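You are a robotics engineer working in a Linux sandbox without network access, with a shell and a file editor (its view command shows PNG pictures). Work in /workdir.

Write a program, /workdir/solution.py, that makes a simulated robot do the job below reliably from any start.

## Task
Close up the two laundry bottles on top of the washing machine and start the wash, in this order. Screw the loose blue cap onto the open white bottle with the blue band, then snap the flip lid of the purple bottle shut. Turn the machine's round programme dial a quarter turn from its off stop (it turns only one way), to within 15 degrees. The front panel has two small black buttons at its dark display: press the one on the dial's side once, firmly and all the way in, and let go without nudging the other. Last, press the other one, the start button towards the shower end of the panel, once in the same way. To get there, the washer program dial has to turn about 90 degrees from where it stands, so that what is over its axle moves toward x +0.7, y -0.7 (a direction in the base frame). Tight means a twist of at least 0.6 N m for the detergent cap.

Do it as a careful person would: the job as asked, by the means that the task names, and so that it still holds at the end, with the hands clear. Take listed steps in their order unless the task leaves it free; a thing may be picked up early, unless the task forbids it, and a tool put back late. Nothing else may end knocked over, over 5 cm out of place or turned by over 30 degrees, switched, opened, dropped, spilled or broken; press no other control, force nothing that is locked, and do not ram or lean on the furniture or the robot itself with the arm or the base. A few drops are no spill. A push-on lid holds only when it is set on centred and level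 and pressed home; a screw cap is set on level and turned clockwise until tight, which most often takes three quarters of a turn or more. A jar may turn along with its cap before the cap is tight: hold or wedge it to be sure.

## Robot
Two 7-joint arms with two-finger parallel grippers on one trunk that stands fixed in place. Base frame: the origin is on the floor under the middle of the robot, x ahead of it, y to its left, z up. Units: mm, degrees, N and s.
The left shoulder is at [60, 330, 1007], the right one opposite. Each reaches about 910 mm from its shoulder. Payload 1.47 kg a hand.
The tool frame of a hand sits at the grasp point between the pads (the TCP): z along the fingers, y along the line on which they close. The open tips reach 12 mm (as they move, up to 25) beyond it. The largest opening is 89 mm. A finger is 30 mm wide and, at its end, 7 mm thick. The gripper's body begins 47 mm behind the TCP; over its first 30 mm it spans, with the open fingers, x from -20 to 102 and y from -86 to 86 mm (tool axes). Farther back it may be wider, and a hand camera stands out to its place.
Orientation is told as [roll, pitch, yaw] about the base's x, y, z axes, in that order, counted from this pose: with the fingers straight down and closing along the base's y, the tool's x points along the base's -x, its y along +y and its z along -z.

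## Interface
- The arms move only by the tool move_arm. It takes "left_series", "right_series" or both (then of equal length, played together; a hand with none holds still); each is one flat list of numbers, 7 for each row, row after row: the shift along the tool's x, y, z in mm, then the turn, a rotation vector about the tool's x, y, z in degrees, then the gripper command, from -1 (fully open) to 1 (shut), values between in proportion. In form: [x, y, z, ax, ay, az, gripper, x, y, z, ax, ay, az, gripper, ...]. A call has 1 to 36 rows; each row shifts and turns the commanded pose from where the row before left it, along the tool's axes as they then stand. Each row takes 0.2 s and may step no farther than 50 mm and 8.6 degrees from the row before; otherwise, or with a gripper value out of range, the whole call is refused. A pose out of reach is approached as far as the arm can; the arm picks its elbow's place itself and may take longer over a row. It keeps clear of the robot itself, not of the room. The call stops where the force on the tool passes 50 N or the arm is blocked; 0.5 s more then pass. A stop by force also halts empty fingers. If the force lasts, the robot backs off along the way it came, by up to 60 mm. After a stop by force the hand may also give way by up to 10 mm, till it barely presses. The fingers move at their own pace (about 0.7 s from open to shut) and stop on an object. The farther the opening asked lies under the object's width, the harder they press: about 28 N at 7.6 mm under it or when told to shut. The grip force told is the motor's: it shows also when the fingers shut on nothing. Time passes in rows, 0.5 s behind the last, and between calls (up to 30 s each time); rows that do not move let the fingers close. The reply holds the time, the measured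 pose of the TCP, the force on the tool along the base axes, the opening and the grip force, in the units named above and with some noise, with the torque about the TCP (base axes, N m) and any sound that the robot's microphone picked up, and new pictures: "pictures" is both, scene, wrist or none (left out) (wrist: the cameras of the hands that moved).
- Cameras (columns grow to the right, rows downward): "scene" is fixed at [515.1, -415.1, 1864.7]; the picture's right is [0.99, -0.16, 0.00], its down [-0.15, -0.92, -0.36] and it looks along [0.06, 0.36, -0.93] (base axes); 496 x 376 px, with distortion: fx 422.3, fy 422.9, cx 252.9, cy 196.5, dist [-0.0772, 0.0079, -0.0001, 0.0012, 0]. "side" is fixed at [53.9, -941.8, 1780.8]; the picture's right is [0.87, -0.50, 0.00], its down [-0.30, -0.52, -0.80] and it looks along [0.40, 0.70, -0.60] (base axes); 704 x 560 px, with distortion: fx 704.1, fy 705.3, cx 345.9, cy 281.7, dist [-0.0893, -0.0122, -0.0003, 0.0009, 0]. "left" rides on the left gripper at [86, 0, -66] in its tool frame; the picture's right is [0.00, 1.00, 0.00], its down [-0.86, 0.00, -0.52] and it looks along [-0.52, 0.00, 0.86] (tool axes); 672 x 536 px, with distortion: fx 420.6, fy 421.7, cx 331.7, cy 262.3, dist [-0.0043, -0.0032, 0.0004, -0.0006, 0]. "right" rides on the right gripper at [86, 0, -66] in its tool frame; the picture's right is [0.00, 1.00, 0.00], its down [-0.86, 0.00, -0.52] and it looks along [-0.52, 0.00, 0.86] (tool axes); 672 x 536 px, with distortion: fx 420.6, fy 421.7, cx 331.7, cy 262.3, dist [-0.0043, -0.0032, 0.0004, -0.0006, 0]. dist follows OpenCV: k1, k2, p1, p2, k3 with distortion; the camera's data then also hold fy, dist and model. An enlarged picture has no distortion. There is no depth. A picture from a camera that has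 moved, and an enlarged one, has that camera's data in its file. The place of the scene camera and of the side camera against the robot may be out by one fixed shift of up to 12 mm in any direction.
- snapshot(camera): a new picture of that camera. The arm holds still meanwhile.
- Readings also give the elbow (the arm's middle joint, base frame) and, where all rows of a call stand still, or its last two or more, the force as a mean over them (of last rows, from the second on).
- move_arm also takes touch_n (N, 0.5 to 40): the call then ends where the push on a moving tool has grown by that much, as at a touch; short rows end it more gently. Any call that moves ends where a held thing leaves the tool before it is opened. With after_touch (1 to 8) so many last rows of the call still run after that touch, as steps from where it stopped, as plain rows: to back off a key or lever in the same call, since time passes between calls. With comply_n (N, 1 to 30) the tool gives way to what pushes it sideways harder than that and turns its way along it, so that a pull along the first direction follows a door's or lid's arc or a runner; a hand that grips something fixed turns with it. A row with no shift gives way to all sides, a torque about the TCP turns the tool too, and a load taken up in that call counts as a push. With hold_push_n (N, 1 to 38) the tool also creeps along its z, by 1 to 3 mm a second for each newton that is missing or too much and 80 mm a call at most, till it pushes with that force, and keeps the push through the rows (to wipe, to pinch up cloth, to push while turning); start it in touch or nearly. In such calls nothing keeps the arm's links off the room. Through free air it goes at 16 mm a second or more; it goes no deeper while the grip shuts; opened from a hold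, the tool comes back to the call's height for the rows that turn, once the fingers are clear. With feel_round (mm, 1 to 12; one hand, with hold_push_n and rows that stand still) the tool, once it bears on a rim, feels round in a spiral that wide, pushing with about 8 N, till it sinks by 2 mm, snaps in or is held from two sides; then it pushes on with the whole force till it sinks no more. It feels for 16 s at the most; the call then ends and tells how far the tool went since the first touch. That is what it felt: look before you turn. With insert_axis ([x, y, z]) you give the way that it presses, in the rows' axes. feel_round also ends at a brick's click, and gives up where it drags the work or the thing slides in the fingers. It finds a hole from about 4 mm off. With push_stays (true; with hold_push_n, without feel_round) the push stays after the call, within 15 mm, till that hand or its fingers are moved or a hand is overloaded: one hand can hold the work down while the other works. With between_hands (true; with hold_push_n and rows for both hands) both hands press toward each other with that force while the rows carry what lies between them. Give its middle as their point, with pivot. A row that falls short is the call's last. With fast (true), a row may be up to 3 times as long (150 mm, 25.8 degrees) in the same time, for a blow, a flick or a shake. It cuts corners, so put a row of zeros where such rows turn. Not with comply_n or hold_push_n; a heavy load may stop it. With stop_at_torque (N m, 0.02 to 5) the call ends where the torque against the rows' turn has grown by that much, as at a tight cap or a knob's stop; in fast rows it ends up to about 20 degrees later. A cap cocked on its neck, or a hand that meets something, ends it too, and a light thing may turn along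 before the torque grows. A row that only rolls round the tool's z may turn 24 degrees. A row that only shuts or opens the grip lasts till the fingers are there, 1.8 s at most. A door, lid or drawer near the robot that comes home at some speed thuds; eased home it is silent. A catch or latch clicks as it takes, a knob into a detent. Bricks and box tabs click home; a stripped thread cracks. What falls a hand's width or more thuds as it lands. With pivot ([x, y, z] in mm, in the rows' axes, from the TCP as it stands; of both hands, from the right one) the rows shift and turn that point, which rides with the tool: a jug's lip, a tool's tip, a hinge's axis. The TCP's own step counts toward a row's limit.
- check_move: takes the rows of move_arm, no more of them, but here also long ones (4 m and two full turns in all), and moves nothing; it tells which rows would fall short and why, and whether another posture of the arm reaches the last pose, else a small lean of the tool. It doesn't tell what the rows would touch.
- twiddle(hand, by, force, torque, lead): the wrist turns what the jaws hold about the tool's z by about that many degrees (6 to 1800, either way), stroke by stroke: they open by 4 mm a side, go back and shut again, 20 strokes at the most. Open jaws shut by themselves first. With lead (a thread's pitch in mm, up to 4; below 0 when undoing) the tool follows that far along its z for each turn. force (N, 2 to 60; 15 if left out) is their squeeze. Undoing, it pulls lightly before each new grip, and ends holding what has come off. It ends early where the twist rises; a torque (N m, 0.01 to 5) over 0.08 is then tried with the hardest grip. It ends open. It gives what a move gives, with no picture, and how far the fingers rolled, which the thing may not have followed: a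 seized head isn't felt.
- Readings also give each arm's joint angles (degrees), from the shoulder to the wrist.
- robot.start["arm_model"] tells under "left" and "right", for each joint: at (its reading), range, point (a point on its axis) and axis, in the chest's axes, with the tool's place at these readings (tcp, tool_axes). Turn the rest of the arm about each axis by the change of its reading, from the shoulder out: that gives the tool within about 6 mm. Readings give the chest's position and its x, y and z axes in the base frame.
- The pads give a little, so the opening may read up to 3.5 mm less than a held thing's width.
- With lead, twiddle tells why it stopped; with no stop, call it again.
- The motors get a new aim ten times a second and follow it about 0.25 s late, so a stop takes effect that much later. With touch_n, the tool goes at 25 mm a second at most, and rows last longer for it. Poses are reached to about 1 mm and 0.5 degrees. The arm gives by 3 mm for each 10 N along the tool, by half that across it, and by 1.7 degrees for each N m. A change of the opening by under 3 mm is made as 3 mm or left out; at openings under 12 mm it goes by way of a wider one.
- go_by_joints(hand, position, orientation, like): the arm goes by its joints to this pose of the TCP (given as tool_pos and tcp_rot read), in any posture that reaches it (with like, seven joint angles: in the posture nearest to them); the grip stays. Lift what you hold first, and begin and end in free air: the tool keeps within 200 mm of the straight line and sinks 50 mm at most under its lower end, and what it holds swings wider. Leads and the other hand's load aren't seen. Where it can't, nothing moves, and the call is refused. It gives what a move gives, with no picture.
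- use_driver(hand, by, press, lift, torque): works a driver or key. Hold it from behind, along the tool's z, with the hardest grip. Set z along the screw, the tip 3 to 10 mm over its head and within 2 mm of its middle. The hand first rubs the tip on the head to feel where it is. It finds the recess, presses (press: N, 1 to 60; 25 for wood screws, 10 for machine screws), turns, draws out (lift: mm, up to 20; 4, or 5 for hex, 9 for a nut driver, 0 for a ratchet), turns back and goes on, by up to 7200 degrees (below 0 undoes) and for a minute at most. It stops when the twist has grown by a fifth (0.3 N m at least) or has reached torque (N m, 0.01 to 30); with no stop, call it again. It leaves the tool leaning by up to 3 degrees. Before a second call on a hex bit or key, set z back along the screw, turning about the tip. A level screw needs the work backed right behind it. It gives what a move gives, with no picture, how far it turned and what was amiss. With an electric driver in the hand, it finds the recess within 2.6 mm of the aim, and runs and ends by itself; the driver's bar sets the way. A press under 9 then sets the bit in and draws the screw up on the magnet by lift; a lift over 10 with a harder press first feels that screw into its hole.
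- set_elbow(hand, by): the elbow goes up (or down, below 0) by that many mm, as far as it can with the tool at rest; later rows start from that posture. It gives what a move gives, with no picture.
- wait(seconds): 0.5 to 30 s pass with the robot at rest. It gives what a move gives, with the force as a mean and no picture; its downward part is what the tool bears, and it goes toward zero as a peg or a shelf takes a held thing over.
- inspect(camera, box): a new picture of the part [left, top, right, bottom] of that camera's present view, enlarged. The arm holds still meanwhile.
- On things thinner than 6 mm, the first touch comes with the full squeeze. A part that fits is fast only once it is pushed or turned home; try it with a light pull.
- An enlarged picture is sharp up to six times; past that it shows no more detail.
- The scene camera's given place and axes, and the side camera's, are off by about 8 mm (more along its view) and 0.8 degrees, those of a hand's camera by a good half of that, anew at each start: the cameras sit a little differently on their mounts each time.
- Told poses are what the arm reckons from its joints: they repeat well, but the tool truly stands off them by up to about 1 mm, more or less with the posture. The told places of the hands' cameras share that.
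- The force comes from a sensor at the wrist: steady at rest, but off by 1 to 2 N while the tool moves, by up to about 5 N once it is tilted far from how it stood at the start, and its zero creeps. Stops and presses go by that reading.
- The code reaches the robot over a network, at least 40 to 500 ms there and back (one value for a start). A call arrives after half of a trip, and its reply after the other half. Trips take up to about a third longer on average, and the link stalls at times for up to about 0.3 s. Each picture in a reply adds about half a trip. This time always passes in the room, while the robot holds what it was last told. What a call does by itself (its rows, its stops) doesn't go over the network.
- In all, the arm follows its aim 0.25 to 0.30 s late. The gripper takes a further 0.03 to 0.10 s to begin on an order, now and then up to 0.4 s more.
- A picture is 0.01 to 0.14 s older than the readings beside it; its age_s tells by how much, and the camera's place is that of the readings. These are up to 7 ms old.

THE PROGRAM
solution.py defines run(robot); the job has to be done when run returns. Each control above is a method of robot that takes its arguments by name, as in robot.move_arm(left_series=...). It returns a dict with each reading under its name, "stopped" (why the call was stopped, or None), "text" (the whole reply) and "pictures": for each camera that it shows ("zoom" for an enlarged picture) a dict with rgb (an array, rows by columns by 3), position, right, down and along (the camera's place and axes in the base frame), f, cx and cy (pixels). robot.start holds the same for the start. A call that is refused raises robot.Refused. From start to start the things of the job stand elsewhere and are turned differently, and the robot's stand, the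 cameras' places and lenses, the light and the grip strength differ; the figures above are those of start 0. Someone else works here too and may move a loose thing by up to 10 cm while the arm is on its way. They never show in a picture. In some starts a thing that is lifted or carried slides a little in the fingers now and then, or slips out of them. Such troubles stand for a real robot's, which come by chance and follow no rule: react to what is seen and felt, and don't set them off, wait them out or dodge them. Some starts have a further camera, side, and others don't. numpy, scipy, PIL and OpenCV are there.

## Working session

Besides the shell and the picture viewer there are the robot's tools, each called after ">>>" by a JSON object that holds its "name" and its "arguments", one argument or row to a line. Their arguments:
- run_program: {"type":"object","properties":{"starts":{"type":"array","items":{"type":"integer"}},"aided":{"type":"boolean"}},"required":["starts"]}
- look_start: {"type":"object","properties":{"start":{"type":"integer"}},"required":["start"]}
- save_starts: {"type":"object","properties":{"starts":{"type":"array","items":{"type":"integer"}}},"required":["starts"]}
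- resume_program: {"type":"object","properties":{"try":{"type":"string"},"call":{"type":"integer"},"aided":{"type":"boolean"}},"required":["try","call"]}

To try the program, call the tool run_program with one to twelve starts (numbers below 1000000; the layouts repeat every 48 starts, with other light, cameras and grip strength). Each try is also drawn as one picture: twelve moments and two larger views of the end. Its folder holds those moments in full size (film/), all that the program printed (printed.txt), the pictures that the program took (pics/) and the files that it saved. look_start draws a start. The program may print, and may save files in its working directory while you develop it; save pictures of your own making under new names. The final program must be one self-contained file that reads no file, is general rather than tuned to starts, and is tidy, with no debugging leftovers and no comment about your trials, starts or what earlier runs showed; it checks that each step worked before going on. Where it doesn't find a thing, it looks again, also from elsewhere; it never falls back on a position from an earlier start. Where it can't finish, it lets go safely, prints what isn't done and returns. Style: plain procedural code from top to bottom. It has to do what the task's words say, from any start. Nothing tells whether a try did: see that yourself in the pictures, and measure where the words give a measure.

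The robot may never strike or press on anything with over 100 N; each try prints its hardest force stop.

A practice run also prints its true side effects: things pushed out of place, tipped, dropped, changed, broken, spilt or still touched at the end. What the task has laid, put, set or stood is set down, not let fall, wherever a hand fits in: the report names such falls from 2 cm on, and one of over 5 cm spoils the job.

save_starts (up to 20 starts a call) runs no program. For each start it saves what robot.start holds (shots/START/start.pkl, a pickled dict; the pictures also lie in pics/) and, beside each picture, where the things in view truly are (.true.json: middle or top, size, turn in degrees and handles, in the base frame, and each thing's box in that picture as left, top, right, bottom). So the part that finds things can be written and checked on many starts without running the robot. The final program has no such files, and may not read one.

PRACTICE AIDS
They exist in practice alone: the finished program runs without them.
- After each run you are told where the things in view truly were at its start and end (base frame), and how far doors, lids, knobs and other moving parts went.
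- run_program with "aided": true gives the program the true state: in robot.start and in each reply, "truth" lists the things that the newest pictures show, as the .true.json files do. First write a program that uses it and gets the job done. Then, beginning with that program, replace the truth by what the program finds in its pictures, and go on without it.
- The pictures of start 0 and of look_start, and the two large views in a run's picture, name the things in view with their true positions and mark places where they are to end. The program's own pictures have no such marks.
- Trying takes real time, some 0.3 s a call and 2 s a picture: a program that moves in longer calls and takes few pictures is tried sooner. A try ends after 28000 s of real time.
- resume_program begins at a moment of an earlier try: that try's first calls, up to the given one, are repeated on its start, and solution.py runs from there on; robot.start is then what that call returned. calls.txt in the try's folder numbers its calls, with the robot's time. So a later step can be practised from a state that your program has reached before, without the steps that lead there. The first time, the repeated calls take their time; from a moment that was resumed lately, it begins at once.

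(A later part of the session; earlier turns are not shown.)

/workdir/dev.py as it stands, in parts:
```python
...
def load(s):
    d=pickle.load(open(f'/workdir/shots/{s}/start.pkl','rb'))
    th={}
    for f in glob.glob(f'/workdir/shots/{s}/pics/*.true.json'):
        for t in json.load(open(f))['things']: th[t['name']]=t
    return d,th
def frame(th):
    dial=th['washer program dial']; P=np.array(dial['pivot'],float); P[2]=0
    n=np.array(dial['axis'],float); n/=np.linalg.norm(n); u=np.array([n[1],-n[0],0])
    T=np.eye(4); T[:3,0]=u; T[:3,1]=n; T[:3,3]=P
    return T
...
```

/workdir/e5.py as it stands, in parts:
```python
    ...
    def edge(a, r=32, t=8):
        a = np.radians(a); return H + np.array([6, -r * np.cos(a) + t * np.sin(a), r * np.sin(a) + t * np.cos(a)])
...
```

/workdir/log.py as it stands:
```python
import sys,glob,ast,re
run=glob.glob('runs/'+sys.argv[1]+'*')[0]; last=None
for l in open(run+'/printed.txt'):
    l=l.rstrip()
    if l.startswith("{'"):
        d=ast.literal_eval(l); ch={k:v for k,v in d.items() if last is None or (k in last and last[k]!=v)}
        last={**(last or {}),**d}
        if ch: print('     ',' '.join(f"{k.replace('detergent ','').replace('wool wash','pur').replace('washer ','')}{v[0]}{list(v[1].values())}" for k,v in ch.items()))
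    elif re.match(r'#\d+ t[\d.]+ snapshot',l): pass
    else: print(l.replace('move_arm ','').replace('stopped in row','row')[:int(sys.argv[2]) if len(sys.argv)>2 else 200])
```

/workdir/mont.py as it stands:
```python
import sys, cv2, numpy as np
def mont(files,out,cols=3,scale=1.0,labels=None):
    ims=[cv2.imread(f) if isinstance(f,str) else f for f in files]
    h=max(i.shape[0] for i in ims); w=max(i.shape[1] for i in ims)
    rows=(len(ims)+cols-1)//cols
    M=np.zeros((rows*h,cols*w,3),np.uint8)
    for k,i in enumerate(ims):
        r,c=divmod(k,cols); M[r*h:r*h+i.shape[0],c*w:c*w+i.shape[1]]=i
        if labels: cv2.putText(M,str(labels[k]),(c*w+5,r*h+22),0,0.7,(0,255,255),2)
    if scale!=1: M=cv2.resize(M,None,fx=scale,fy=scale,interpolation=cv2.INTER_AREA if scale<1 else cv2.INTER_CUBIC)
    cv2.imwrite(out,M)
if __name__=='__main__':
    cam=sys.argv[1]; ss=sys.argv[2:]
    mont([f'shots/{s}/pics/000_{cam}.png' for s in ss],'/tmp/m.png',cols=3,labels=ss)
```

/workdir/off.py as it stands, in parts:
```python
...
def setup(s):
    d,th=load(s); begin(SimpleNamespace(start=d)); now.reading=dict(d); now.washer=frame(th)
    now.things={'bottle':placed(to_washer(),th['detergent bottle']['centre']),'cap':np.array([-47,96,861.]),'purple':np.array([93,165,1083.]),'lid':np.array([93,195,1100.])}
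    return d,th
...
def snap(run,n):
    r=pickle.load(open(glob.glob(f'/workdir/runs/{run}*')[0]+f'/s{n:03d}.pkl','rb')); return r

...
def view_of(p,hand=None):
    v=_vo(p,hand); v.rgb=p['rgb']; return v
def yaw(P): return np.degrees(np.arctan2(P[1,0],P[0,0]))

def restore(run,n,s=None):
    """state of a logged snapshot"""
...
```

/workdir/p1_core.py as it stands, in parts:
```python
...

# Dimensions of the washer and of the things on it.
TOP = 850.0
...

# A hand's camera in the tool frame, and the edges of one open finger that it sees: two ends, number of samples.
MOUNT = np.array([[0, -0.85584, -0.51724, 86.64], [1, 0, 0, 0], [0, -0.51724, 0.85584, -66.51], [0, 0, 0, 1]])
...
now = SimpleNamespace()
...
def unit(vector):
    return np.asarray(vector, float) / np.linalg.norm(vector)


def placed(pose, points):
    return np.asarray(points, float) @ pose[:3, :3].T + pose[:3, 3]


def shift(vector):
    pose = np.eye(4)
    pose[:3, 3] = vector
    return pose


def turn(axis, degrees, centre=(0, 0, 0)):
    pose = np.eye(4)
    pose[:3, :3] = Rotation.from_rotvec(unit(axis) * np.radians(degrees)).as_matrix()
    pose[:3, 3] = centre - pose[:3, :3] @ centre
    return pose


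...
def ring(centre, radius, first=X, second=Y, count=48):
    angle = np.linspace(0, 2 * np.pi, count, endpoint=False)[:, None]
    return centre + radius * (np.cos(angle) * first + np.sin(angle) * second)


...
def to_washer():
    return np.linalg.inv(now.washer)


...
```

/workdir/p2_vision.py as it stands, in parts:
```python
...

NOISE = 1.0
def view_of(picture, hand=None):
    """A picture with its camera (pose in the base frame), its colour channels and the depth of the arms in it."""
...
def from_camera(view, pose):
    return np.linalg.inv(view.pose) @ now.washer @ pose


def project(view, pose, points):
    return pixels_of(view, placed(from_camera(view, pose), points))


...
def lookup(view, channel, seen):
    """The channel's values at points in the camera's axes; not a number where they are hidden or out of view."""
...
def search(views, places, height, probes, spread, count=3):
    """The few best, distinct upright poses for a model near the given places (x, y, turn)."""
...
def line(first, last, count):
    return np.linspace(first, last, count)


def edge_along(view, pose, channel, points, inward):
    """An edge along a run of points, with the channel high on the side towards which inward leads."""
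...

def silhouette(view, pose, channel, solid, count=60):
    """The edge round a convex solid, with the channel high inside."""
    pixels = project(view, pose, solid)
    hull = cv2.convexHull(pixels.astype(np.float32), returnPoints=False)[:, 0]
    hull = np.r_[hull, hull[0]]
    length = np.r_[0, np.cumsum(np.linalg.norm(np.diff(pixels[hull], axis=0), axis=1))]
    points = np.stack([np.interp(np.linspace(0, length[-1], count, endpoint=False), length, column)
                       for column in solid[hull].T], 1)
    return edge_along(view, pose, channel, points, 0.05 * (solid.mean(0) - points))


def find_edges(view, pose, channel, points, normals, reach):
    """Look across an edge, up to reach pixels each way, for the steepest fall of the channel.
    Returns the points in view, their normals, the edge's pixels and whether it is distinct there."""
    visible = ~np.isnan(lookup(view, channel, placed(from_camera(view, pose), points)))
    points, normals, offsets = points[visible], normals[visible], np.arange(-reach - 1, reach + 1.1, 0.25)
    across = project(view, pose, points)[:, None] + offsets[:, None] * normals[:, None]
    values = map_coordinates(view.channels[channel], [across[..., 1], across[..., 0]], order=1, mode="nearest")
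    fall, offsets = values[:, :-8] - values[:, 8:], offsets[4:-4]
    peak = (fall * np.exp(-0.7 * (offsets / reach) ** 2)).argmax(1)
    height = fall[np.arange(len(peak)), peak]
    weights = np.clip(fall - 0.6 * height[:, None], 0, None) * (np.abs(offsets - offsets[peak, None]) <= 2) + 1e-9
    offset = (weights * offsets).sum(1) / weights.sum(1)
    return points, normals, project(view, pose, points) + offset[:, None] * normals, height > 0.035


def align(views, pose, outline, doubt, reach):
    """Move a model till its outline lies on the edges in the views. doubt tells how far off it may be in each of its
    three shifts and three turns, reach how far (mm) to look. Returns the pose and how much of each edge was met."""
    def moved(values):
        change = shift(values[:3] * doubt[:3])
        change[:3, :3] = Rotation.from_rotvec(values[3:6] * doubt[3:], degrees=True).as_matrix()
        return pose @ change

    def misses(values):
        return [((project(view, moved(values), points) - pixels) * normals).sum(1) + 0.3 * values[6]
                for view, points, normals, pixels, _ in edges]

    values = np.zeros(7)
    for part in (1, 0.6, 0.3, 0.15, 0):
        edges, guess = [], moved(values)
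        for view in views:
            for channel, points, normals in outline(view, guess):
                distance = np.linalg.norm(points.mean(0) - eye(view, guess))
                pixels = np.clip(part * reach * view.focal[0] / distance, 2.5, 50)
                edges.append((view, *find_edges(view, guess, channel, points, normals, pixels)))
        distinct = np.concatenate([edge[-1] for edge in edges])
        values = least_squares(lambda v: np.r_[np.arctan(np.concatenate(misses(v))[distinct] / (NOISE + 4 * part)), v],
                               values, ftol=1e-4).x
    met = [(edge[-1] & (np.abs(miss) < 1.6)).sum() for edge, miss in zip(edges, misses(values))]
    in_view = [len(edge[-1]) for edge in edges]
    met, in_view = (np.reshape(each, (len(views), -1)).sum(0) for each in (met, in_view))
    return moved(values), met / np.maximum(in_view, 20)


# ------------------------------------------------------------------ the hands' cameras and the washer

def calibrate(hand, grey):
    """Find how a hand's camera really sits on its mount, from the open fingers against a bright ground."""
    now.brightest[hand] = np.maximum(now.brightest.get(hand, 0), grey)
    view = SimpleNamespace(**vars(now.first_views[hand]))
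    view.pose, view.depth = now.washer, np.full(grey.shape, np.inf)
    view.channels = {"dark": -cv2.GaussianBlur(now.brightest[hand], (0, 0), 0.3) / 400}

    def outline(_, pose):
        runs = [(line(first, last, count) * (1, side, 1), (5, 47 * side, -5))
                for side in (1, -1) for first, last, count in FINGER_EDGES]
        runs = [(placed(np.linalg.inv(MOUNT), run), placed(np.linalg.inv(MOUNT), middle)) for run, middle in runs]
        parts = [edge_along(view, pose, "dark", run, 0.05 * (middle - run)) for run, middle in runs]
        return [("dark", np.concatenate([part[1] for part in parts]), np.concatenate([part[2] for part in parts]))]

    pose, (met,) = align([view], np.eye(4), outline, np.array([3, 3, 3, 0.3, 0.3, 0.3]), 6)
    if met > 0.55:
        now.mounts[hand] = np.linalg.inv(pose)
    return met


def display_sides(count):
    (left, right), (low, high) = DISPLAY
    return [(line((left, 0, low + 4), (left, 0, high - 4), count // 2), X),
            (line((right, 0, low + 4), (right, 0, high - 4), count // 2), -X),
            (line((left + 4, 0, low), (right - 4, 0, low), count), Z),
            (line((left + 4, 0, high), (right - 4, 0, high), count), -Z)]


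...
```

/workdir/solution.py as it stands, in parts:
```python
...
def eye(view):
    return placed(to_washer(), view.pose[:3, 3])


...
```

View /tmp/m.png

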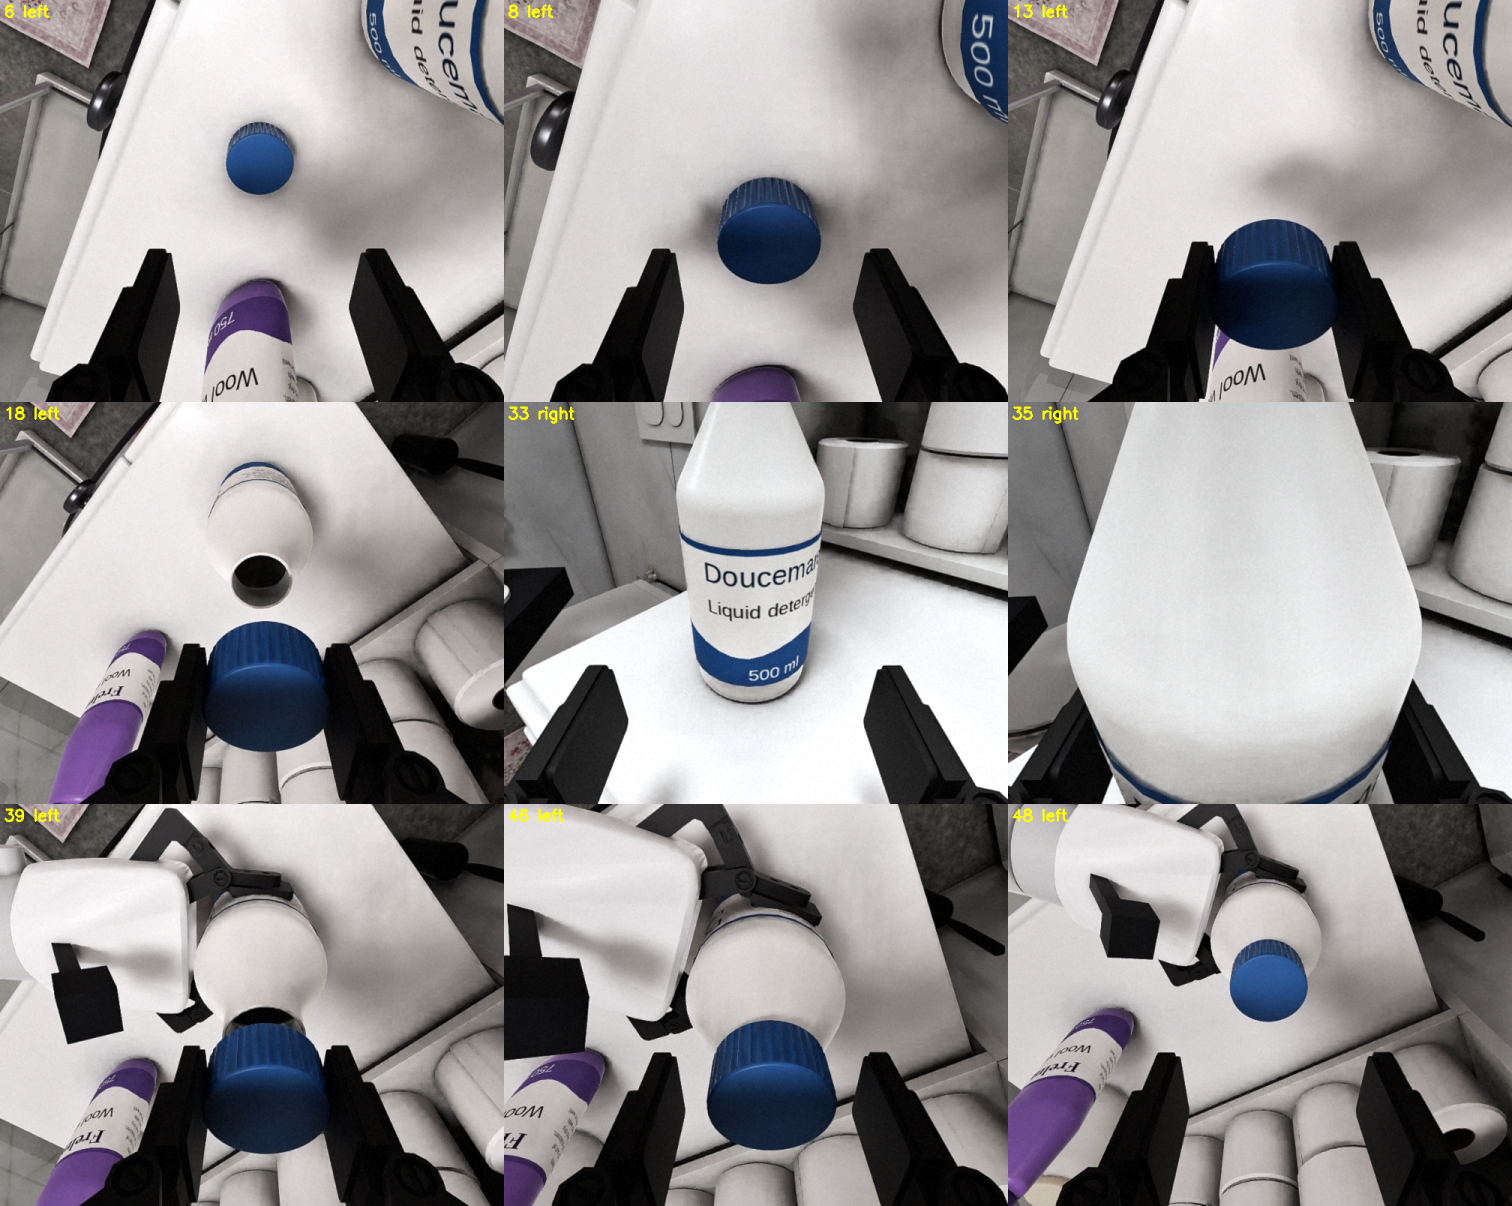

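```bash
cd /workdir && python - <<'EOF'
import pickle,glob,numpy as np
from mont import mont
ims=[];lab=[]
for run,n in (('012',13),('012',48),('013',31),('013',53),('013',55),('013',71),('013',78),('013',109),('013',142)):
    r=pickle.load(open(glob.glob('runs/'+run+'*')[0]+f'/s{n:03d}.pkl','rb'))
    for k,p in r['pictures'].items(): ims.append(np.ascontiguousarray(p['rgb'][...,::-1])); lab.append(f'{run} {n} {k}')
mont(ims,'/tmp/m.png',cols=3,labels=lab,scale=0.75)
EOF
```

```text
(no output)
```

View /tmp/m.png

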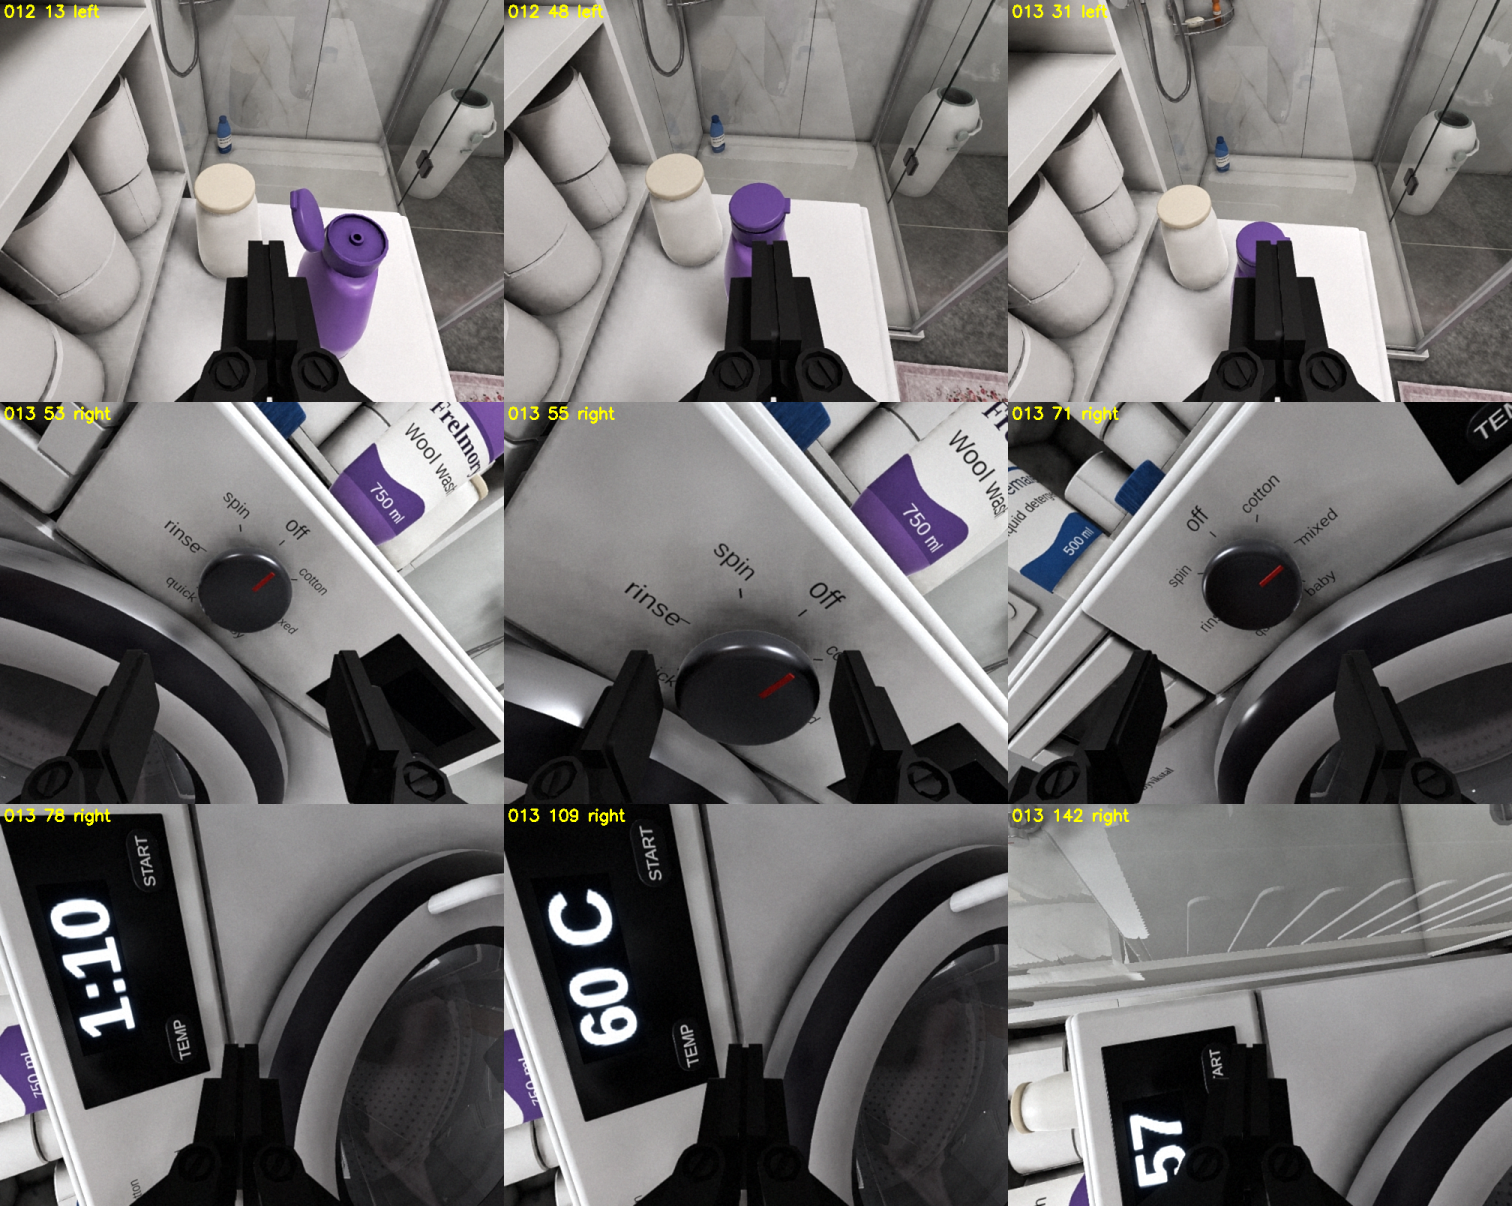

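```bash
cd /workdir && export OMP_NUM_THREADS=1 OPENBLAS_NUM_THREADS=1 && python log.py 011 210 | tail -62 | cut -c1-210; python - <<'EOF'
from off import *
for n in (39,41,43,46): 
    try: print(n,snap('011',n)['left_joint angles'])
    except Exception as e: print(n,'-')
for s in (0,1,2,3,21,22,40):
    d,th=load(s); print(s,d['left_tool_pos'],d['right_tool_pos'],th['detergent bottle'].get('yaw'),th['wool wash'].get('yaw'),round(yaw(frame(th))),list(d['pictures']))
print(d['arm_model']['left']['range'])
EOF
```

```text
#38 t43.8 {} l p[-169.3  131.5 1084.9] F[-0.1 -0.1  0.4] T[0.02, -0.01, -0.01] w42.8 g28
      cap[-169.0, 130.8, 1069.0][-120.0, 0] toilet roll[24.0, 432.7, 1172.0][-25.0, 0]
#40 t46.6 {'touch_n': 4} l p[-169.4  131.2 1052.2] F[-0.2 -0.1  0.3] T[-0.0, -0.03, 0.0] w42.8 g28 STOP row 2 (left hand): the force on the tool changed by as much as was asked; the commanded pose now lies on t
      bottle[-169.0, 130.8, 945.0][18.0, 0] cap[-169.0, 130.8, 1036.0][-120.0, 0]
#42 t64.2 {'hold_push_n': 10, 'feel_round': 4} l p[-168.9  130.6 1052.1] F[-1.8  0.5  8.4] T[0.07, 0.01, -0.02] w42.8 g28
time: 64.2
left_tool_pos: [503.9, 39.8, 1052.1]
left_tcp_rot: [-0.1, -0.5, 0.7]
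left_ft_force: [-0.9, 1.6, 8.4]
left_mean force: [-0.45, 1.03, 7.9]
left_ft_torque: [0.06, -0.04, -0.02]
left_grip_width: 42.8
left_gripper_force: 28.0
left_joint angles: [15.8, 10.3, 19.5, 91.1, -3.8, 78.8, -143.6]
left_elbow: [152.9, 286.1, 1285.9]
right_tool_pos: [504.1, 38.9, 930.6]
right_tcp_rot: [157.1, 90.0, 61.8]
right_ft_force: [2.9, -0.9, 2.2]
right_mean force: [1.19, -0.25, 2.19]
right_ft_torque: [-0.41, -0.08, 0.13]
right_grip_width: 70.3
right_gripper_force: 27.2
right_joint angles: [48.0, 27.6, -32.3, 126.6, 117.5, 90.0, -147.4]
right_elbow: [198.0, -219.1, 1245.9]
left joints allow a turn about the tool's z of: [30.0, -320.0]
the left tool went since the first touch: [0.0, 0.0, -0.2]
chest position: [-0.1, 0.1, 1007.1]
chest axes: [[1.0, 0.0, 0.0001], [0.0, 1.0, 0.0], [-0.0001, 0.0, 1.0]]
#44 t64.2 inspect {'camera': 'side', 'box': [250, 150, 450, 330]}
#45 t102.2 twiddle {'by': 720, 'force': 20, 'torque': 0.9, 'lead': 3} l p[-169.1  131.5 1049. ] F[ 0.1 -0.1 -0.1] T[0.01, 0.01, -0.01] w63.3 g0 STOP the twist at the wrist rose to the torque asked for
time: 102.2
left_tool_pos: [504.4, 40.5, 1049.0]
left_tcp_rot: [0.2, -0.3, 14.7]
left_ft_force: [0.0, -0.1, -0.1]
left_mean force: [-0.03, -0.02, -0.06]
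left_ft_torque: [0.02, 0.0, -0.01]
left_grip_width: 63.3
left_gripper_force: 0.1
left_joint angles: [13.7, 10.8, 22.0, 91.1, -4.5, 78.9, -129.2]
left_elbow: [155.1, 286.8, 1286.2]
right_tool_pos: [503.8, 40.0, 930.5]
right_tcp_rot: [-77.4, 90.0, -172.3]
right_ft_force: [0.3, 0.7, 1.9]
right_mean force: [0.54, 0.44, 1.93]
right_ft_torque: [-0.25, 0.0, 0.1]
right_grip_width: 70.3
right_gripper_force: 26.8
right_joint angles: [48.1, 27.5, -32.2, 126.7, 117.6, 89.7, -147.4]
right_elbow: [196.9, -219.1, 1246.1]
chest position: [0.0, 0.1, 1007.1]
chest axes: [[1.0, 0.0, 0.0], [0.0, 1.0, 0.0], [0.0, 0.0, 1.0]]
fingers rolled: 346.0
strokes: 4
stopped: the twist at the wrist rose to the torque asked for
      bottle[-169.7, 130.1, 945.0][18.0, 0] cap[-169.7, 130.1, 1032.0][-113.0, 0]
#47 t103.8 {} l p[-168.8  131.7 1128.6] F[ 0.2  0.1 -0.4] T[0.01, 0.04, -0.01] w63.3 g0
      cap[-169.0, 130.8, 1032.0][-113.0, 0] toilet roll[9.2, 433.5, 1027.0][53.0, 0]
#49 t105.6 {} r p[-238.2  130.5  934.3] F[-0.1  1.2 -1.4] T[-0.17, -0.14, 0.11] w70.3 g27
#50 t107.0 {'touch_n': 5} r p[-238.6  131.   930.4] F[-0.1  1.8  0.9] T[-0.09, -0.16, 0.13] w70.3 g27 STOP row 1 (right hand): the force on the tool changed by as much as was asked; the commanded pose now lies 
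#51 t108.3 {} r p[-238.6  131.   930.5] F[0.2 1.3 2.3] T[-0.23, -0.19, 0.15] w88.8 g0
#52 t109.9 {} r p[-168.2   46.3  930.3] F[0.2 0.8 1.8] T[-0.17, -0.14, 0.11] w88.8 g0
      bottle[-239.0, 131.5, 945.0][18.0, 0] cap[-239.0, 131.5, 1032.0][-113.0, 0] toilet roll[7.1, 428.5, 929.0][6.0, 0]
39 [16.4, 11.3, 19.2, 84.3, -3.7, 85.0, -144.4]
41 [16.0, 10.6, 19.3, 90.6, -3.5, 79.4, -144.5]
43 [15.8, 10.3, 19.5, 91.1, -3.8, 78.8, -143.6]
46 [13.7, 10.8, 22.0, 91.1, -4.5, 78.9, -129.2]Traceback (most recent call last):
  File "<stdin>", line 6, in <module>
KeyError: 'wool wash'
```

```bash
cd /workdir && export OMP_NUM_THREADS=1 OPENBLAS_NUM_THREADS=1 && python - <<'EOF'
from off import *
d,th=load(0); print(list(th)); 
for k in th:
    if 'wool' in k or 'deterg' in k: print(k,{a:b for a,b in th[k].items() if a not in('name','box')})
names=set()
for s in range(48):
    d,th=load(s); names|=set(th)
print(names)
for s in (0,1,2,3,21,22,40):
    d,th=load(s); print(s,d['left_tool_pos'],d['right_tool_pos'],th['detergent bottle'].get('yaw')-round(yaw(frame(th))),round(yaw(frame(th))),list(d['pictures']),np.round(d['left_joint angles']),np.round(d['right_joint angles']))
print(d['arm_model']['left']['range'])
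# unwrap labels
ims=[]
for s in range(48):
    d,th=setup(s); b=th['detergent bottle']; c=placed(to_washer(),b['centre']); y0=b['yaw']-yaw(now.washer)
    for cam in ('side','right'):
        if cam not in d['pictures']: continue
        v=view_of(d['pictures'][cam]); A,B=np.meshgrid(np.arange(0,360,1.),np.arange(975,848,-1.)); a=np.radians(A+y0)
        n=np.stack([np.cos(a),np.sin(a),0*a],-1); P=np.r_[c[:2],0]+40*n+B[...,None]*Z; e=eye(v,np.eye(4))
        uv=project(v,np.eye(4),P).astype(np.float32); im=cv2.remap(v.rgb,uv[...,0],uv[...,1],cv2.INTER_CUBIC)
        w=((e-P)*n).sum(-1)/np.linalg.norm(e-P,axis=-1); ok=(w>0.2)&~np.isnan(lookup(v,'dark',placed(from_camera(v,np.eye(4)),P))); im[~ok]=0
        if ok.mean()>0.25: ims.append(np.ascontiguousarray(im[...,::-1]))
print(len(ims)); mont(ims[:24],'/tmp/m.png',cols=4)
EOF
```

```text
['detergent bottle', 'wool wash flip lid', 'washer program dial', 'washer temperature button', 'washer start button', 'detergent cap', 'toilet roll']
detergent bottle {'centre': [537.0, 81.0, 945.0], 'size': [80.0, 80.0, 190.0], 'yaw': -37.0, 'tilt': 0, 'foot_top_z': [850.0, 1040.0]}
wool wash flip lid {'centre': [843.0, -62.0, 1098.0], 'handles': [[850.0, -55.0, 1113.0]], 'moves': 'turns', 'axis': [-0.71, 0.71, 0.0], 'pivot': [834.0, -71.0, 1083.0], 'now': 120.0, 'shut_open': [0.0, 150.0]}
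detergent cap {'centre': [672.0, -35.0, 861.0], 'size': [43.0, 42.0, 22.0], 'yaw': -135.0, 'tilt': 0, 'foot_top_z': [850.0, 872.0]}
{'washer temperature button', 'full flush button', 'detergent bottle', 'washer program dial', 'detergent cap', 'half flush button', 'toilet roll', 'wool wash', 'left tall cabinet door', 'wool wash flip lid', 'washer start button'}
0 [459.3, 54.1, 1229.8] [334.6, -203.3, 1229.6] 8.0 -45 ['scene', 'right', 'left', 'side'] [  23.   14.   16.   56.   -4.  111. -143.] [  74.  -31.  -28.   96.  -15.  111. -136.]
1 [379.3, 96.9, 1229.9] [250.7, -200.0, 1306.2] -38.0 -45 ['scene', 'right', 'left', 'side'] [  39.   -8.   -3.   81.   -0.  107. -143.] [  58.  -27.  -11.   81.   -6.  126. -136.]
2 [377.9, 102.9, 1229.3] [313.9, -234.5, 1268.8] -125.0 -45 ['scene', 'right', 'left', 'side'] [  42.   -8.   -5.   82.   -1.  107. -144.] [  74.  -32.  -27.   88.  -16.  120. -137.]
3 [408.1, 527.9, 1229.7] [296.4, -256.2, 1229.5] 153.0 -45 ['scene', 'right', 'left', 'side'] [-40.  -7.   9.  80.   1. 107. 150.] [  70.  -41.  -24.  101.  -17.  116. -136.]
21 [197.1, 252.5, 1335.9] [319.8, 8.2, 1229.8] -150.0 0 ['scene', 'right', 'left', 'side'] [  61.  -32.  -10.   76.   -8.  136. -133.] [  47.   -1.    6.   74.   -0.  107. -128.]
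22 [219.9, 233.5, 1307.4] [315.2, 57.5, 1228.9] -108.0 0 ['scene', 'right', 'left', 'side'] [  54.  -33.   -9.   84.   -6.  129. -137.] [  55.    7.    2.   64.   -0.  109. -123.]
40 [181.6, 264.0, 1328.0] [319.1, 28.7, 1250.8] -70.0 0 ['scene', 'right', 'left', 'side'] [  52.  -36.   -7.   79.   -6.  136. -137.] [  49.    6.    5.   62.   -1.  113. -125.]
[[-175.0, 175.0], [-116.0, 118.0], [-175.0, 175.0], [-3.0, 181.0], [-175.0, 175.0], [-95.0, 178.0], [-175.0, 175.0]]
76
```

View /tmp/m.png

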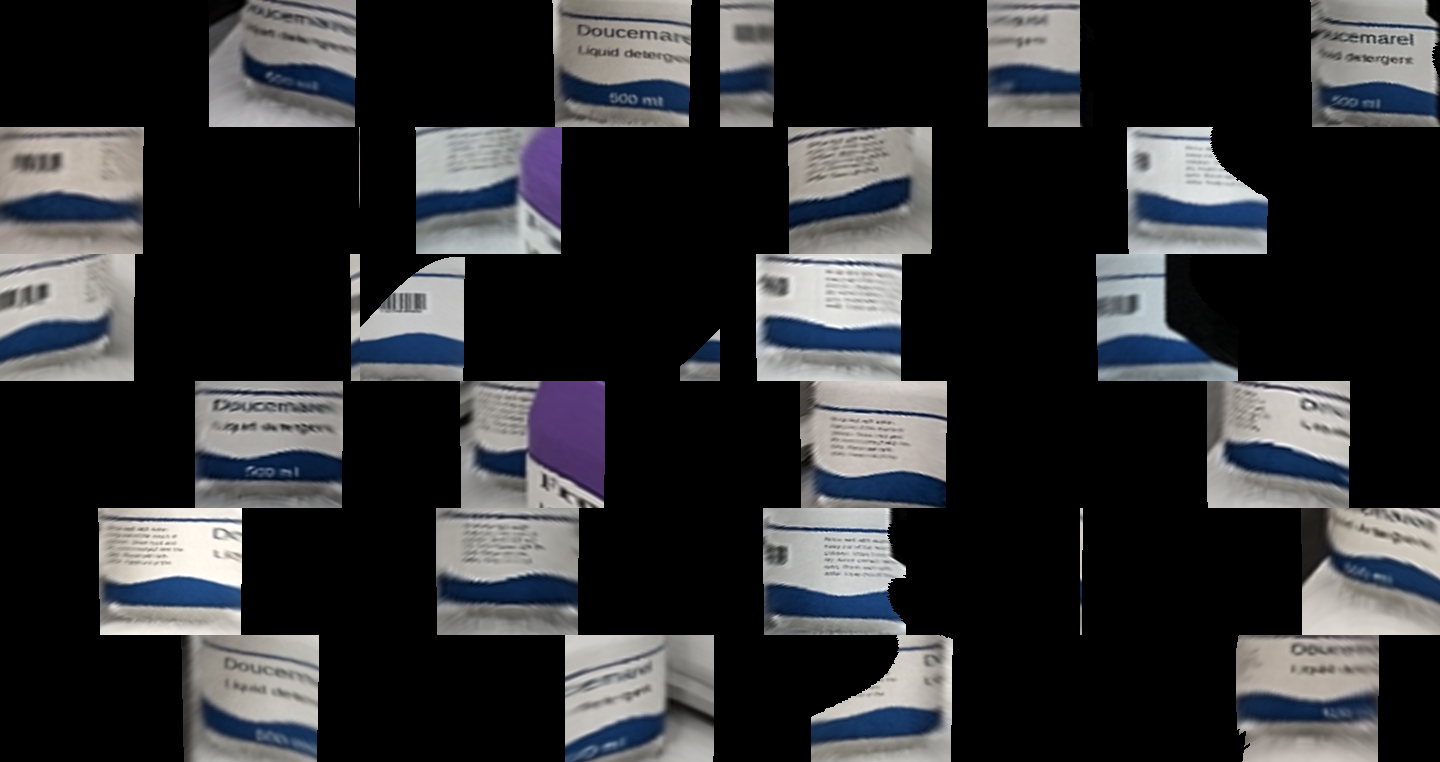

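```bash
cd /workdir && export OMP_NUM_THREADS=1 OPENBLAS_NUM_THREADS=1 && python - <<'EOF'
import re
s=open('p2_vision.py').read()
s=s.replace("NOISE = 1.0\n","").replace("(NOISE + 4 * part)","(1 + 4 * part)").replace("np.array([3, 3, 3, 0.3, 0.3, 0.3])","(2.2, 2.2, 5, 0.28, 0.28, 0.28)")
a=s.index("def silhouette("); b=s.index("def find_edges(")
s=s[:a]+'''def silhouette(view, pose, channel, solid, behind=(), count=60):
    """The edge round a convex solid, with the channel high inside, but for the parts that overlap other solids."""
    pixels = project(view, pose, solid)
    hull = cv2.convexHull(pixels.astype(np.float32), returnPoints=False)[:, 0]
    hull = np.r_[hull, hull[0]]
    length = np.r_[0, np.cumsum(np.linalg.norm(np.diff(pixels[hull], axis=0), axis=1))]
    points = np.stack([np.interp(np.linspace(0, length[-1], count, endpoint=False), length, column)
                       for column in solid[hull].T], 1)
    _, points, normals = edge_along(view, pose, channel, points, 0.05 * (solid.mean(0) - points))
    free = np.ones(count, bool)
    for other in behind:
        border = cv2.convexHull(project(view, pose, other).astype(np.float32))
        free &= [cv2.pointPolygonTest(border, tuple(pixel), True) < -3 for pixel in project(view, pose, points)]
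    return channel, points[free], normals[free]


'''+s[b:]
a=s.index("def align("); b=s.index("# ------------------------------------------------------------------ the hands' cameras")
s=s[:a]+'''def align(views, pose, outline, doubt, reach):
    """Move a model till its outline lies on the edges in the views. doubt tells how far off it may be in each of its
    three shifts and three turns, reach how far (mm) to look. Returns the pose and the share of the outline met."""
    def moved(values):
        change = shift(values[:3] * doubt[:3])
        change[:3, :3] = Rotation.from_rotvec(values[3:6] * doubt[3:], degrees=True).as_matrix()
        return pose @ change

    def misses(values):
        at = moved(values)
        return 0.3 * values[6] + np.concatenate([((project(view, at, points) - pixels) * normals).sum(1)
                                                 for view, points, normals, pixels, _ in edges])

    values = np.zeros(7)
    for part in (1, 0.6, 0.3, 0.15, 0):
        edges, guess = [], moved(values)
        for view in views:
            for channel, points, normals in outline(view, guess):
                distances = np.linalg.norm(points - eye(view, guess), axis=1)
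                pixels = np.clip(part * reach * view.focal[0] / distances.min(initial=3000), 2.5, 50)
                edges.append((view, *find_edges(view, guess, channel, points, normals, pixels)))
        distinct = np.concatenate([edge[-1] for edge in edges])
        values = least_squares(lambda v: np.r_[np.arctan(misses(v)[distinct] / (1 + 4 * part)), v], values, ftol=1e-4).x
    return moved(values), (distinct & (np.abs(misses(values)) < 1.6)).sum() / max(len(distinct), 40)


'''+s[b:]
s=s.replace("pose, (met,) = align(","pose, met = align(")
s=s.replace('''        parts = [edge_along(view, pose, "dark", run, 0.05 * (middle - run)) for run, middle in runs]
        return [("dark", np.concatenate([part[1] for part in parts]), np.concatenate([part[2] for part in parts]))]
''','''        return [edge_along(view, pose, "dark", run, 0.05 * (middle - run)) for run, middle in runs]
''')
open('p2_vision.py','w').write(s)
EOF
cat > t19.py <<'EOF'
from off import *
np.set_printoptions(precision=2)
for s in range(48):
    d,th=load(s)
    if 'wool wash' in th: print(s,th['wool wash'],placed(np.linalg.inv(frame(th)),th['wool wash']['centre']),yaw(frame(th))); break
def off(v,pose,ch,run,inw,reach=8):
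    pts,n,px,ok=find_edges(v,pose,*edge_along(v,pose,ch,run,inw),reach)
    if ok.sum()<4: return None
    inw=np.broadcast_to(inw,run.shape)[[np.abs(run-p).sum(1).argmin() for p in pts]]
    per=((project(v,pose,pts+inw)-project(v,pose,pts))*n).sum(1)
    o=(((px-project(v,pose,pts))*n).sum(1)/per)[ok]; return np.round([np.median(o),o.std(),ok.sum()],2)
v=restore('011',33); P=shift((-169,130.8,850)); e=eye(v,P); a0=np.arctan2(e[1],e[0]); a=a0+np.linspace(-.8,.8,20); n=np.c_[np.cos(a),np.sin(a),0*a]
for z,inw in ((14,Z),(110,-Z),(106,Z)): print(z,off(v,P,'blue',40*n+z*Z,inw,10))
t=np.arccos(40/np.hypot(*e[:2]))
for sg in (1,-1):
    m=np.array([np.cos(a0+sg*t),np.sin(a0+sg*t),0]); print('side',off(v,P,'blue',line(40*m+18*Z,40*m+33*Z,8),-m))
v=restore('011',18); r=ring(np.zeros(3),1,count=48)
for k in range(4): print('mouth',off(v,P,'dark',(16.3*r+190*Z)[12*k:12*k+12],-r[12*k:12*k+12],5))
for n_ in (78,109,111,142,53,71):
    v=restore('013',n_); print(n_,eye(v,np.eye(4)),[off(v,np.eye(4),'dark',run,inw,12) for run,inw in display_sides(30)])
EOF
python t19.py
```

```text
10 {'name': 'wool wash', 'centre': [750.0, -85.0, 966.0], 'size': [94.0, 58.0, 233.0], 'yaw': -45.0, 'tilt': 0, 'foot_top_z': [850.0, 1083.0], 'box': [172, 309, 266, 508]} [ 94.05 166.17 966.  ] -45.0
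14 [ 7.51  0.79 10.  ]
110 [-0.54  0.19 20.  ]
106 [ 1.23  0.21 20.  ]
side [-1.51  0.12  8.  ]
side [2.36 0.2  8.  ]
mouth [-0.44  0.34 12.  ]
mouth [-0.76  0.64 12.  ]
mouth [ 0.66  0.27 12.  ]
mouth [ 0.62  0.29 12.  ]
78 [ 201.61 -209.02  787.75] [array([-0.4 ,  0.14, 15.  ]), array([ 0.41,  0.21, 15.  ]), array([-0.23,  0.24, 30.  ]), array([ 2.03,  0.4 , 28.  ])]
109 [ 200.55 -193.82  787.55] [array([-0.19,  0.11, 14.  ]), None, array([-0.21,  0.22, 28.  ]), array([ 2.14,  0.38, 25.  ])]
111 [ 281.22 -225.68  772.03] [None, array([-0.91,  0.07, 15.  ]), None, array([ 2.45,  0.17, 18.  ])]
142 [ 281.35 -208.86  773.43] [None, array([-0.57,  0.08, 15.  ]), None, array([ 2.2 ,  0.17, 17.  ])]
53 [ -59.11 -171.58  846.16] [array([-1.03,  0.04,  9.  ]), array([0.3 , 0.17, 9.  ]), array([2.59, 0.07, 4.  ]), array([-1.12,  0.31, 30.  ])]
71 [  59.88 -161.67  838.6 ] [array([-1.22,  0.12,  9.  ]), None, array([0.92, 0.01, 4.  ]), None]
```

```bash
cd /workdir && export OMP_NUM_THREADS=1 OPENBLAS_NUM_THREADS=1 && python - <<'EOF'
s=open('p1_core.py').read()
a=s.index("# Dimensions of the washer"); b=s.index("# A hand's camera in the tool frame")
s=s[:a]+'''# Dimensions of the washer.
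TOP = 850.0
TOP_SIDES, TOP_DEPTH = (-298.0, 300.0), 335.0
DISPLAY = (106.5, 275.0), (742.0, 824.0)
DIAL, DIAL_RADIUS, DIAL_FACE = np.array([0, -20, 783.0]), 26.0, -27.0
BUTTONS = {"temperature": np.array([135, -2.5, 758]), "start": np.array([248, -2.5, 758])}

# Dimensions of the things on it, each measured from the middle of its foot.
CAP_RADIUS, CAP_HEIGHT = 21.2, 22.0
BOTTLE_RADIUS, BAND, STRIPE = 40.0, (20.0, 35.0), 110.0
MOUTH_RADIUS, MOUTH_HEIGHT, CAP_SEAT = 16.3, 190.0, 175.0
PURPLE_SECTIONS = [(112, 47, 29), (150, 47, 29), (180, 43, 27.5), (200, 35, 24.5), (210, 27, 21)]
COLLAR_RADIUS, COLLAR = 18.8, (213.0, 232.0)
HINGE, LID_OPEN = np.array([0, 19.7, 233]), 120.0

'''+s[b:]
open('p1_core.py','w').write(s)
EOF
cat > p3_things.py <<'EOF'


# ------------------------------------------------------------------ the things on the washer

def drum(radius, low, high):
    return np.r_[ring(low * Z, radius), ring(high * Z, radius)]


def cap_outline(view, pose):
    return [silhouette(view, pose, "blue", drum(CAP_RADIUS, 0.5, CAP_HEIGHT - 0.5))]


def mouth_outline(view, pose):
    rim, way = ring(MOUTH_HEIGHT * Z, MOUTH_RADIUS), unit(eye(view, pose) - MOUTH_HEIGHT * Z)
    return [silhouette(view, pose, "dark", rim, count=40)] if way[2] > 0.2 else []


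def label_outline(view, pose):
    """The lower edge and the sides of the white bottle's blue band, and the upper edge of its blue stripe."""
    camera = eye(view, pose)
    half = np.arccos(BOTTLE_RADIUS / max(np.hypot(*camera[:2]), 50))
    angles = np.arctan2(camera[1], camera[0]) + half * np.linspace(-1, 1, 20)
    arc = BOTTLE_RADIUS * np.c_[np.cos(angles), np.sin(angles), 0 * angles]
    return [edge_along(view, pose, "blue", arc[2:-2] + BAND[0] * Z, Z),
            edge_along(view, pose, "blue", arc[2:-2] + STRIPE * Z, -Z),
            *(edge_along(view, pose, "blue", line(end + BAND[0] * Z, end + BAND[1] * Z, 6), -unit(end))
              for end in arc[[0, -1]])]


def bottle_outline(view, pose):
    if now.cap_height is None:
        return label_outline(view, pose) + mouth_outline(view, pose)
    return label_outline(view, pose) + [silhouette(view, pose, "blue", drum(CAP_RADIUS, 0.5, CAP_HEIGHT - 0.5)
                                                   + now.cap_height * Z)]


def lid_pose(angle):
    return turn(X, -angle, HINGE)


def purple_solids(angle):
    """Body, collar and lid of the purple bottle, with the lid open by an angle."""
    spokes = ring(np.zeros(3), 1)
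    spokes = np.sign(spokes) * np.abs(spokes) ** 0.8
    return [np.concatenate([spokes * (wide, deep, 0) + height * Z for height, wide, deep in PURPLE_SECTIONS]),
            drum(COLLAR_RADIUS, *COLLAR), placed(lid_pose(angle), drum(COLLAR_RADIUS, HINGE[2] + 0.5, HINGE[2] + 5))]


def purple_outline(view, pose):
    body, collar, lid = purple_solids(now.lid_angle)
    channel, points, normals = silhouette(view, pose, "purple", body, [collar, lid], 50)
    above_label = points[:, 2] > PURPLE_SECTIONS[0][0] + 2
    return [(channel, points[above_label], normals[above_label]),
            silhouette(view, pose, "purple", collar, [body, lid], 50),
            silhouette(view, pose, "purple", lid, [body, collar], 50)]


def cap_probes(height):
    return [("blue", ring((height + CAP_HEIGHT) * Z, 13, count=10), ring((height + 14) * Z, 36, count=10), 1, None)]


def bottle_probes():
    spokes = ring(np.zeros(3), 1, count=12)
    band = [("blue", BOTTLE_RADIUS * spokes + 28 * Z, BOTTLE_RADIUS * spokes + height * Z, 1.5, spokes)
            for height in (6, 62)]
    if now.cap_height is not None:
        return band + cap_probes(now.cap_height)
    return band + [("dark", 8 * spokes + MOUTH_HEIGHT * Z, 27 * spokes + MOUTH_HEIGHT * Z, 0.7, Z)]


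def purple_probes():
    body, collar, lid = purple_solids(now.lid_angle)
    middle = 175 * Z
    return [("purple", middle + 0.7 * (body[48::12] - middle), middle + 1.5 * (body[48::12] - middle), 1, None),
            ("purple", lid.mean(0) + 0.5 * (lid[::12] - lid.mean(0)), lid.mean(0) + 1.9 * (lid[::12] - lid.mean(0)),
             0.6, None)]


def sight(name, views):
    """The pose of a thing on the washer as the views show it, or None. It is sought where it was, then all over."""
    outline, probes, turns = {"cap": (cap_outline, cap_probes(0), [0]), "bottle": (bottle_outline, bottle_probes(), [0]),
                              "purple": (purple_outline, purple_probes(), range(0, 360, 30))}[name]
    doubt = (10, 10, 0, 0, 0, 10 * (len(turns) > 1))
    if name in now.things:
        pose, met = align(views, now.things[name], outline, doubt, 10)
        if met > 0.7:
            return pose
    places = np.stack(np.meshgrid(np.arange(*TOP_SIDES, 12), np.arange(10, TOP_DEPTH, 12), turns), -1).reshape(-1, 3)
    rough = search(views, places, TOP, probes, (12, 12, 30 * (len(turns) > 1)))
    pose, met = max((align(views, each, outline, doubt, 10) for each in rough), key=lambda fit: fit[1])
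    now.met = met
    return pose if met > 0.55 else None
EOF
cat >> off.py <<'EOF'
def overlay(v,pose,outline,scale=2,crop=True,pad=25):
    im=cv2.resize(np.ascontiguousarray(v.rgb[...,::-1]),None,fx=scale,fy=scale,interpolation=cv2.INTER_CUBIC); allp=[]
    for ch,pts,n in outline(v,pose):
        if not len(pts): continue
        pts,n,px,ok=find_edges(v,pose,ch,pts,n,2.5); pr=project(v,pose,pts); allp+=list(pr)
        for p,q,o in zip(pr,px,ok):
            good=o and np.linalg.norm(p-q)<1.6
            cv2.circle(im,tuple(np.round((p+.5)*scale-.5).astype(int).tolist()),1,(0,255,0) if good else (0,0,255),-1)
    if crop and allp:
        a=np.array(allp); lo=np.maximum(a.min(0)-pad,0)*scale; hi=(a.max(0)+pad)*scale; im=im[int(lo[1]):int(hi[1]),int(lo[0]):int(hi[0])]
    return im
EOF
cat > t20.py <<'EOF'
from off import *
ims=[]
P=shift((93.3,166,850))
def go(v,ang):
    now.lid_angle=ang; p,met=align([v],P,purple_outline,(10,10,0,0,0,10),10); print(p[:3,3],round(yaw(p),1),round(met,2)); 
    im=overlay(v,p,purple_outline,3); k=min(1,620/im.shape[0],480/im.shape[1]); ims.append(cv2.resize(im,None,fx=k,fy=k,interpolation=cv2.INTER_AREA))
go(restore('012',13),120); go(restore('012',48),6); go(restore('011',18),120)
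d,th=setup(0); pic=lambda n:list(pickle.load(open(f'runs/004_start0/{n}.pkl','rb'))['pictures'].values())[0]
calibrate('right',np.max([pic(n)['rgb'].mean(2) for n in ('a1','a7','a9')],0).astype(np.float32))
now.reading['right_joint angles']=[0,0,0,10,0,0,0]
for n in ('a9','a10','a8'): go(view_of(pic(n),'right'),120)
mont(ims,'/tmp/m.png',cols=3)
EOF
python t20.py
```

```text
[ 91.2 168.2 850. ] -1.6 0.72
[ 92.6 168.2 850. ] 4.7 0.7
[ 82.7 163.6 850. ] 16.3 0.42
[ 94.2 161.  850. ] 0.9 0.62
[ 94.2 161.7 850. ] 0.3 0.49
[ 93.3 166.  850. ] 0.0 0.0
```

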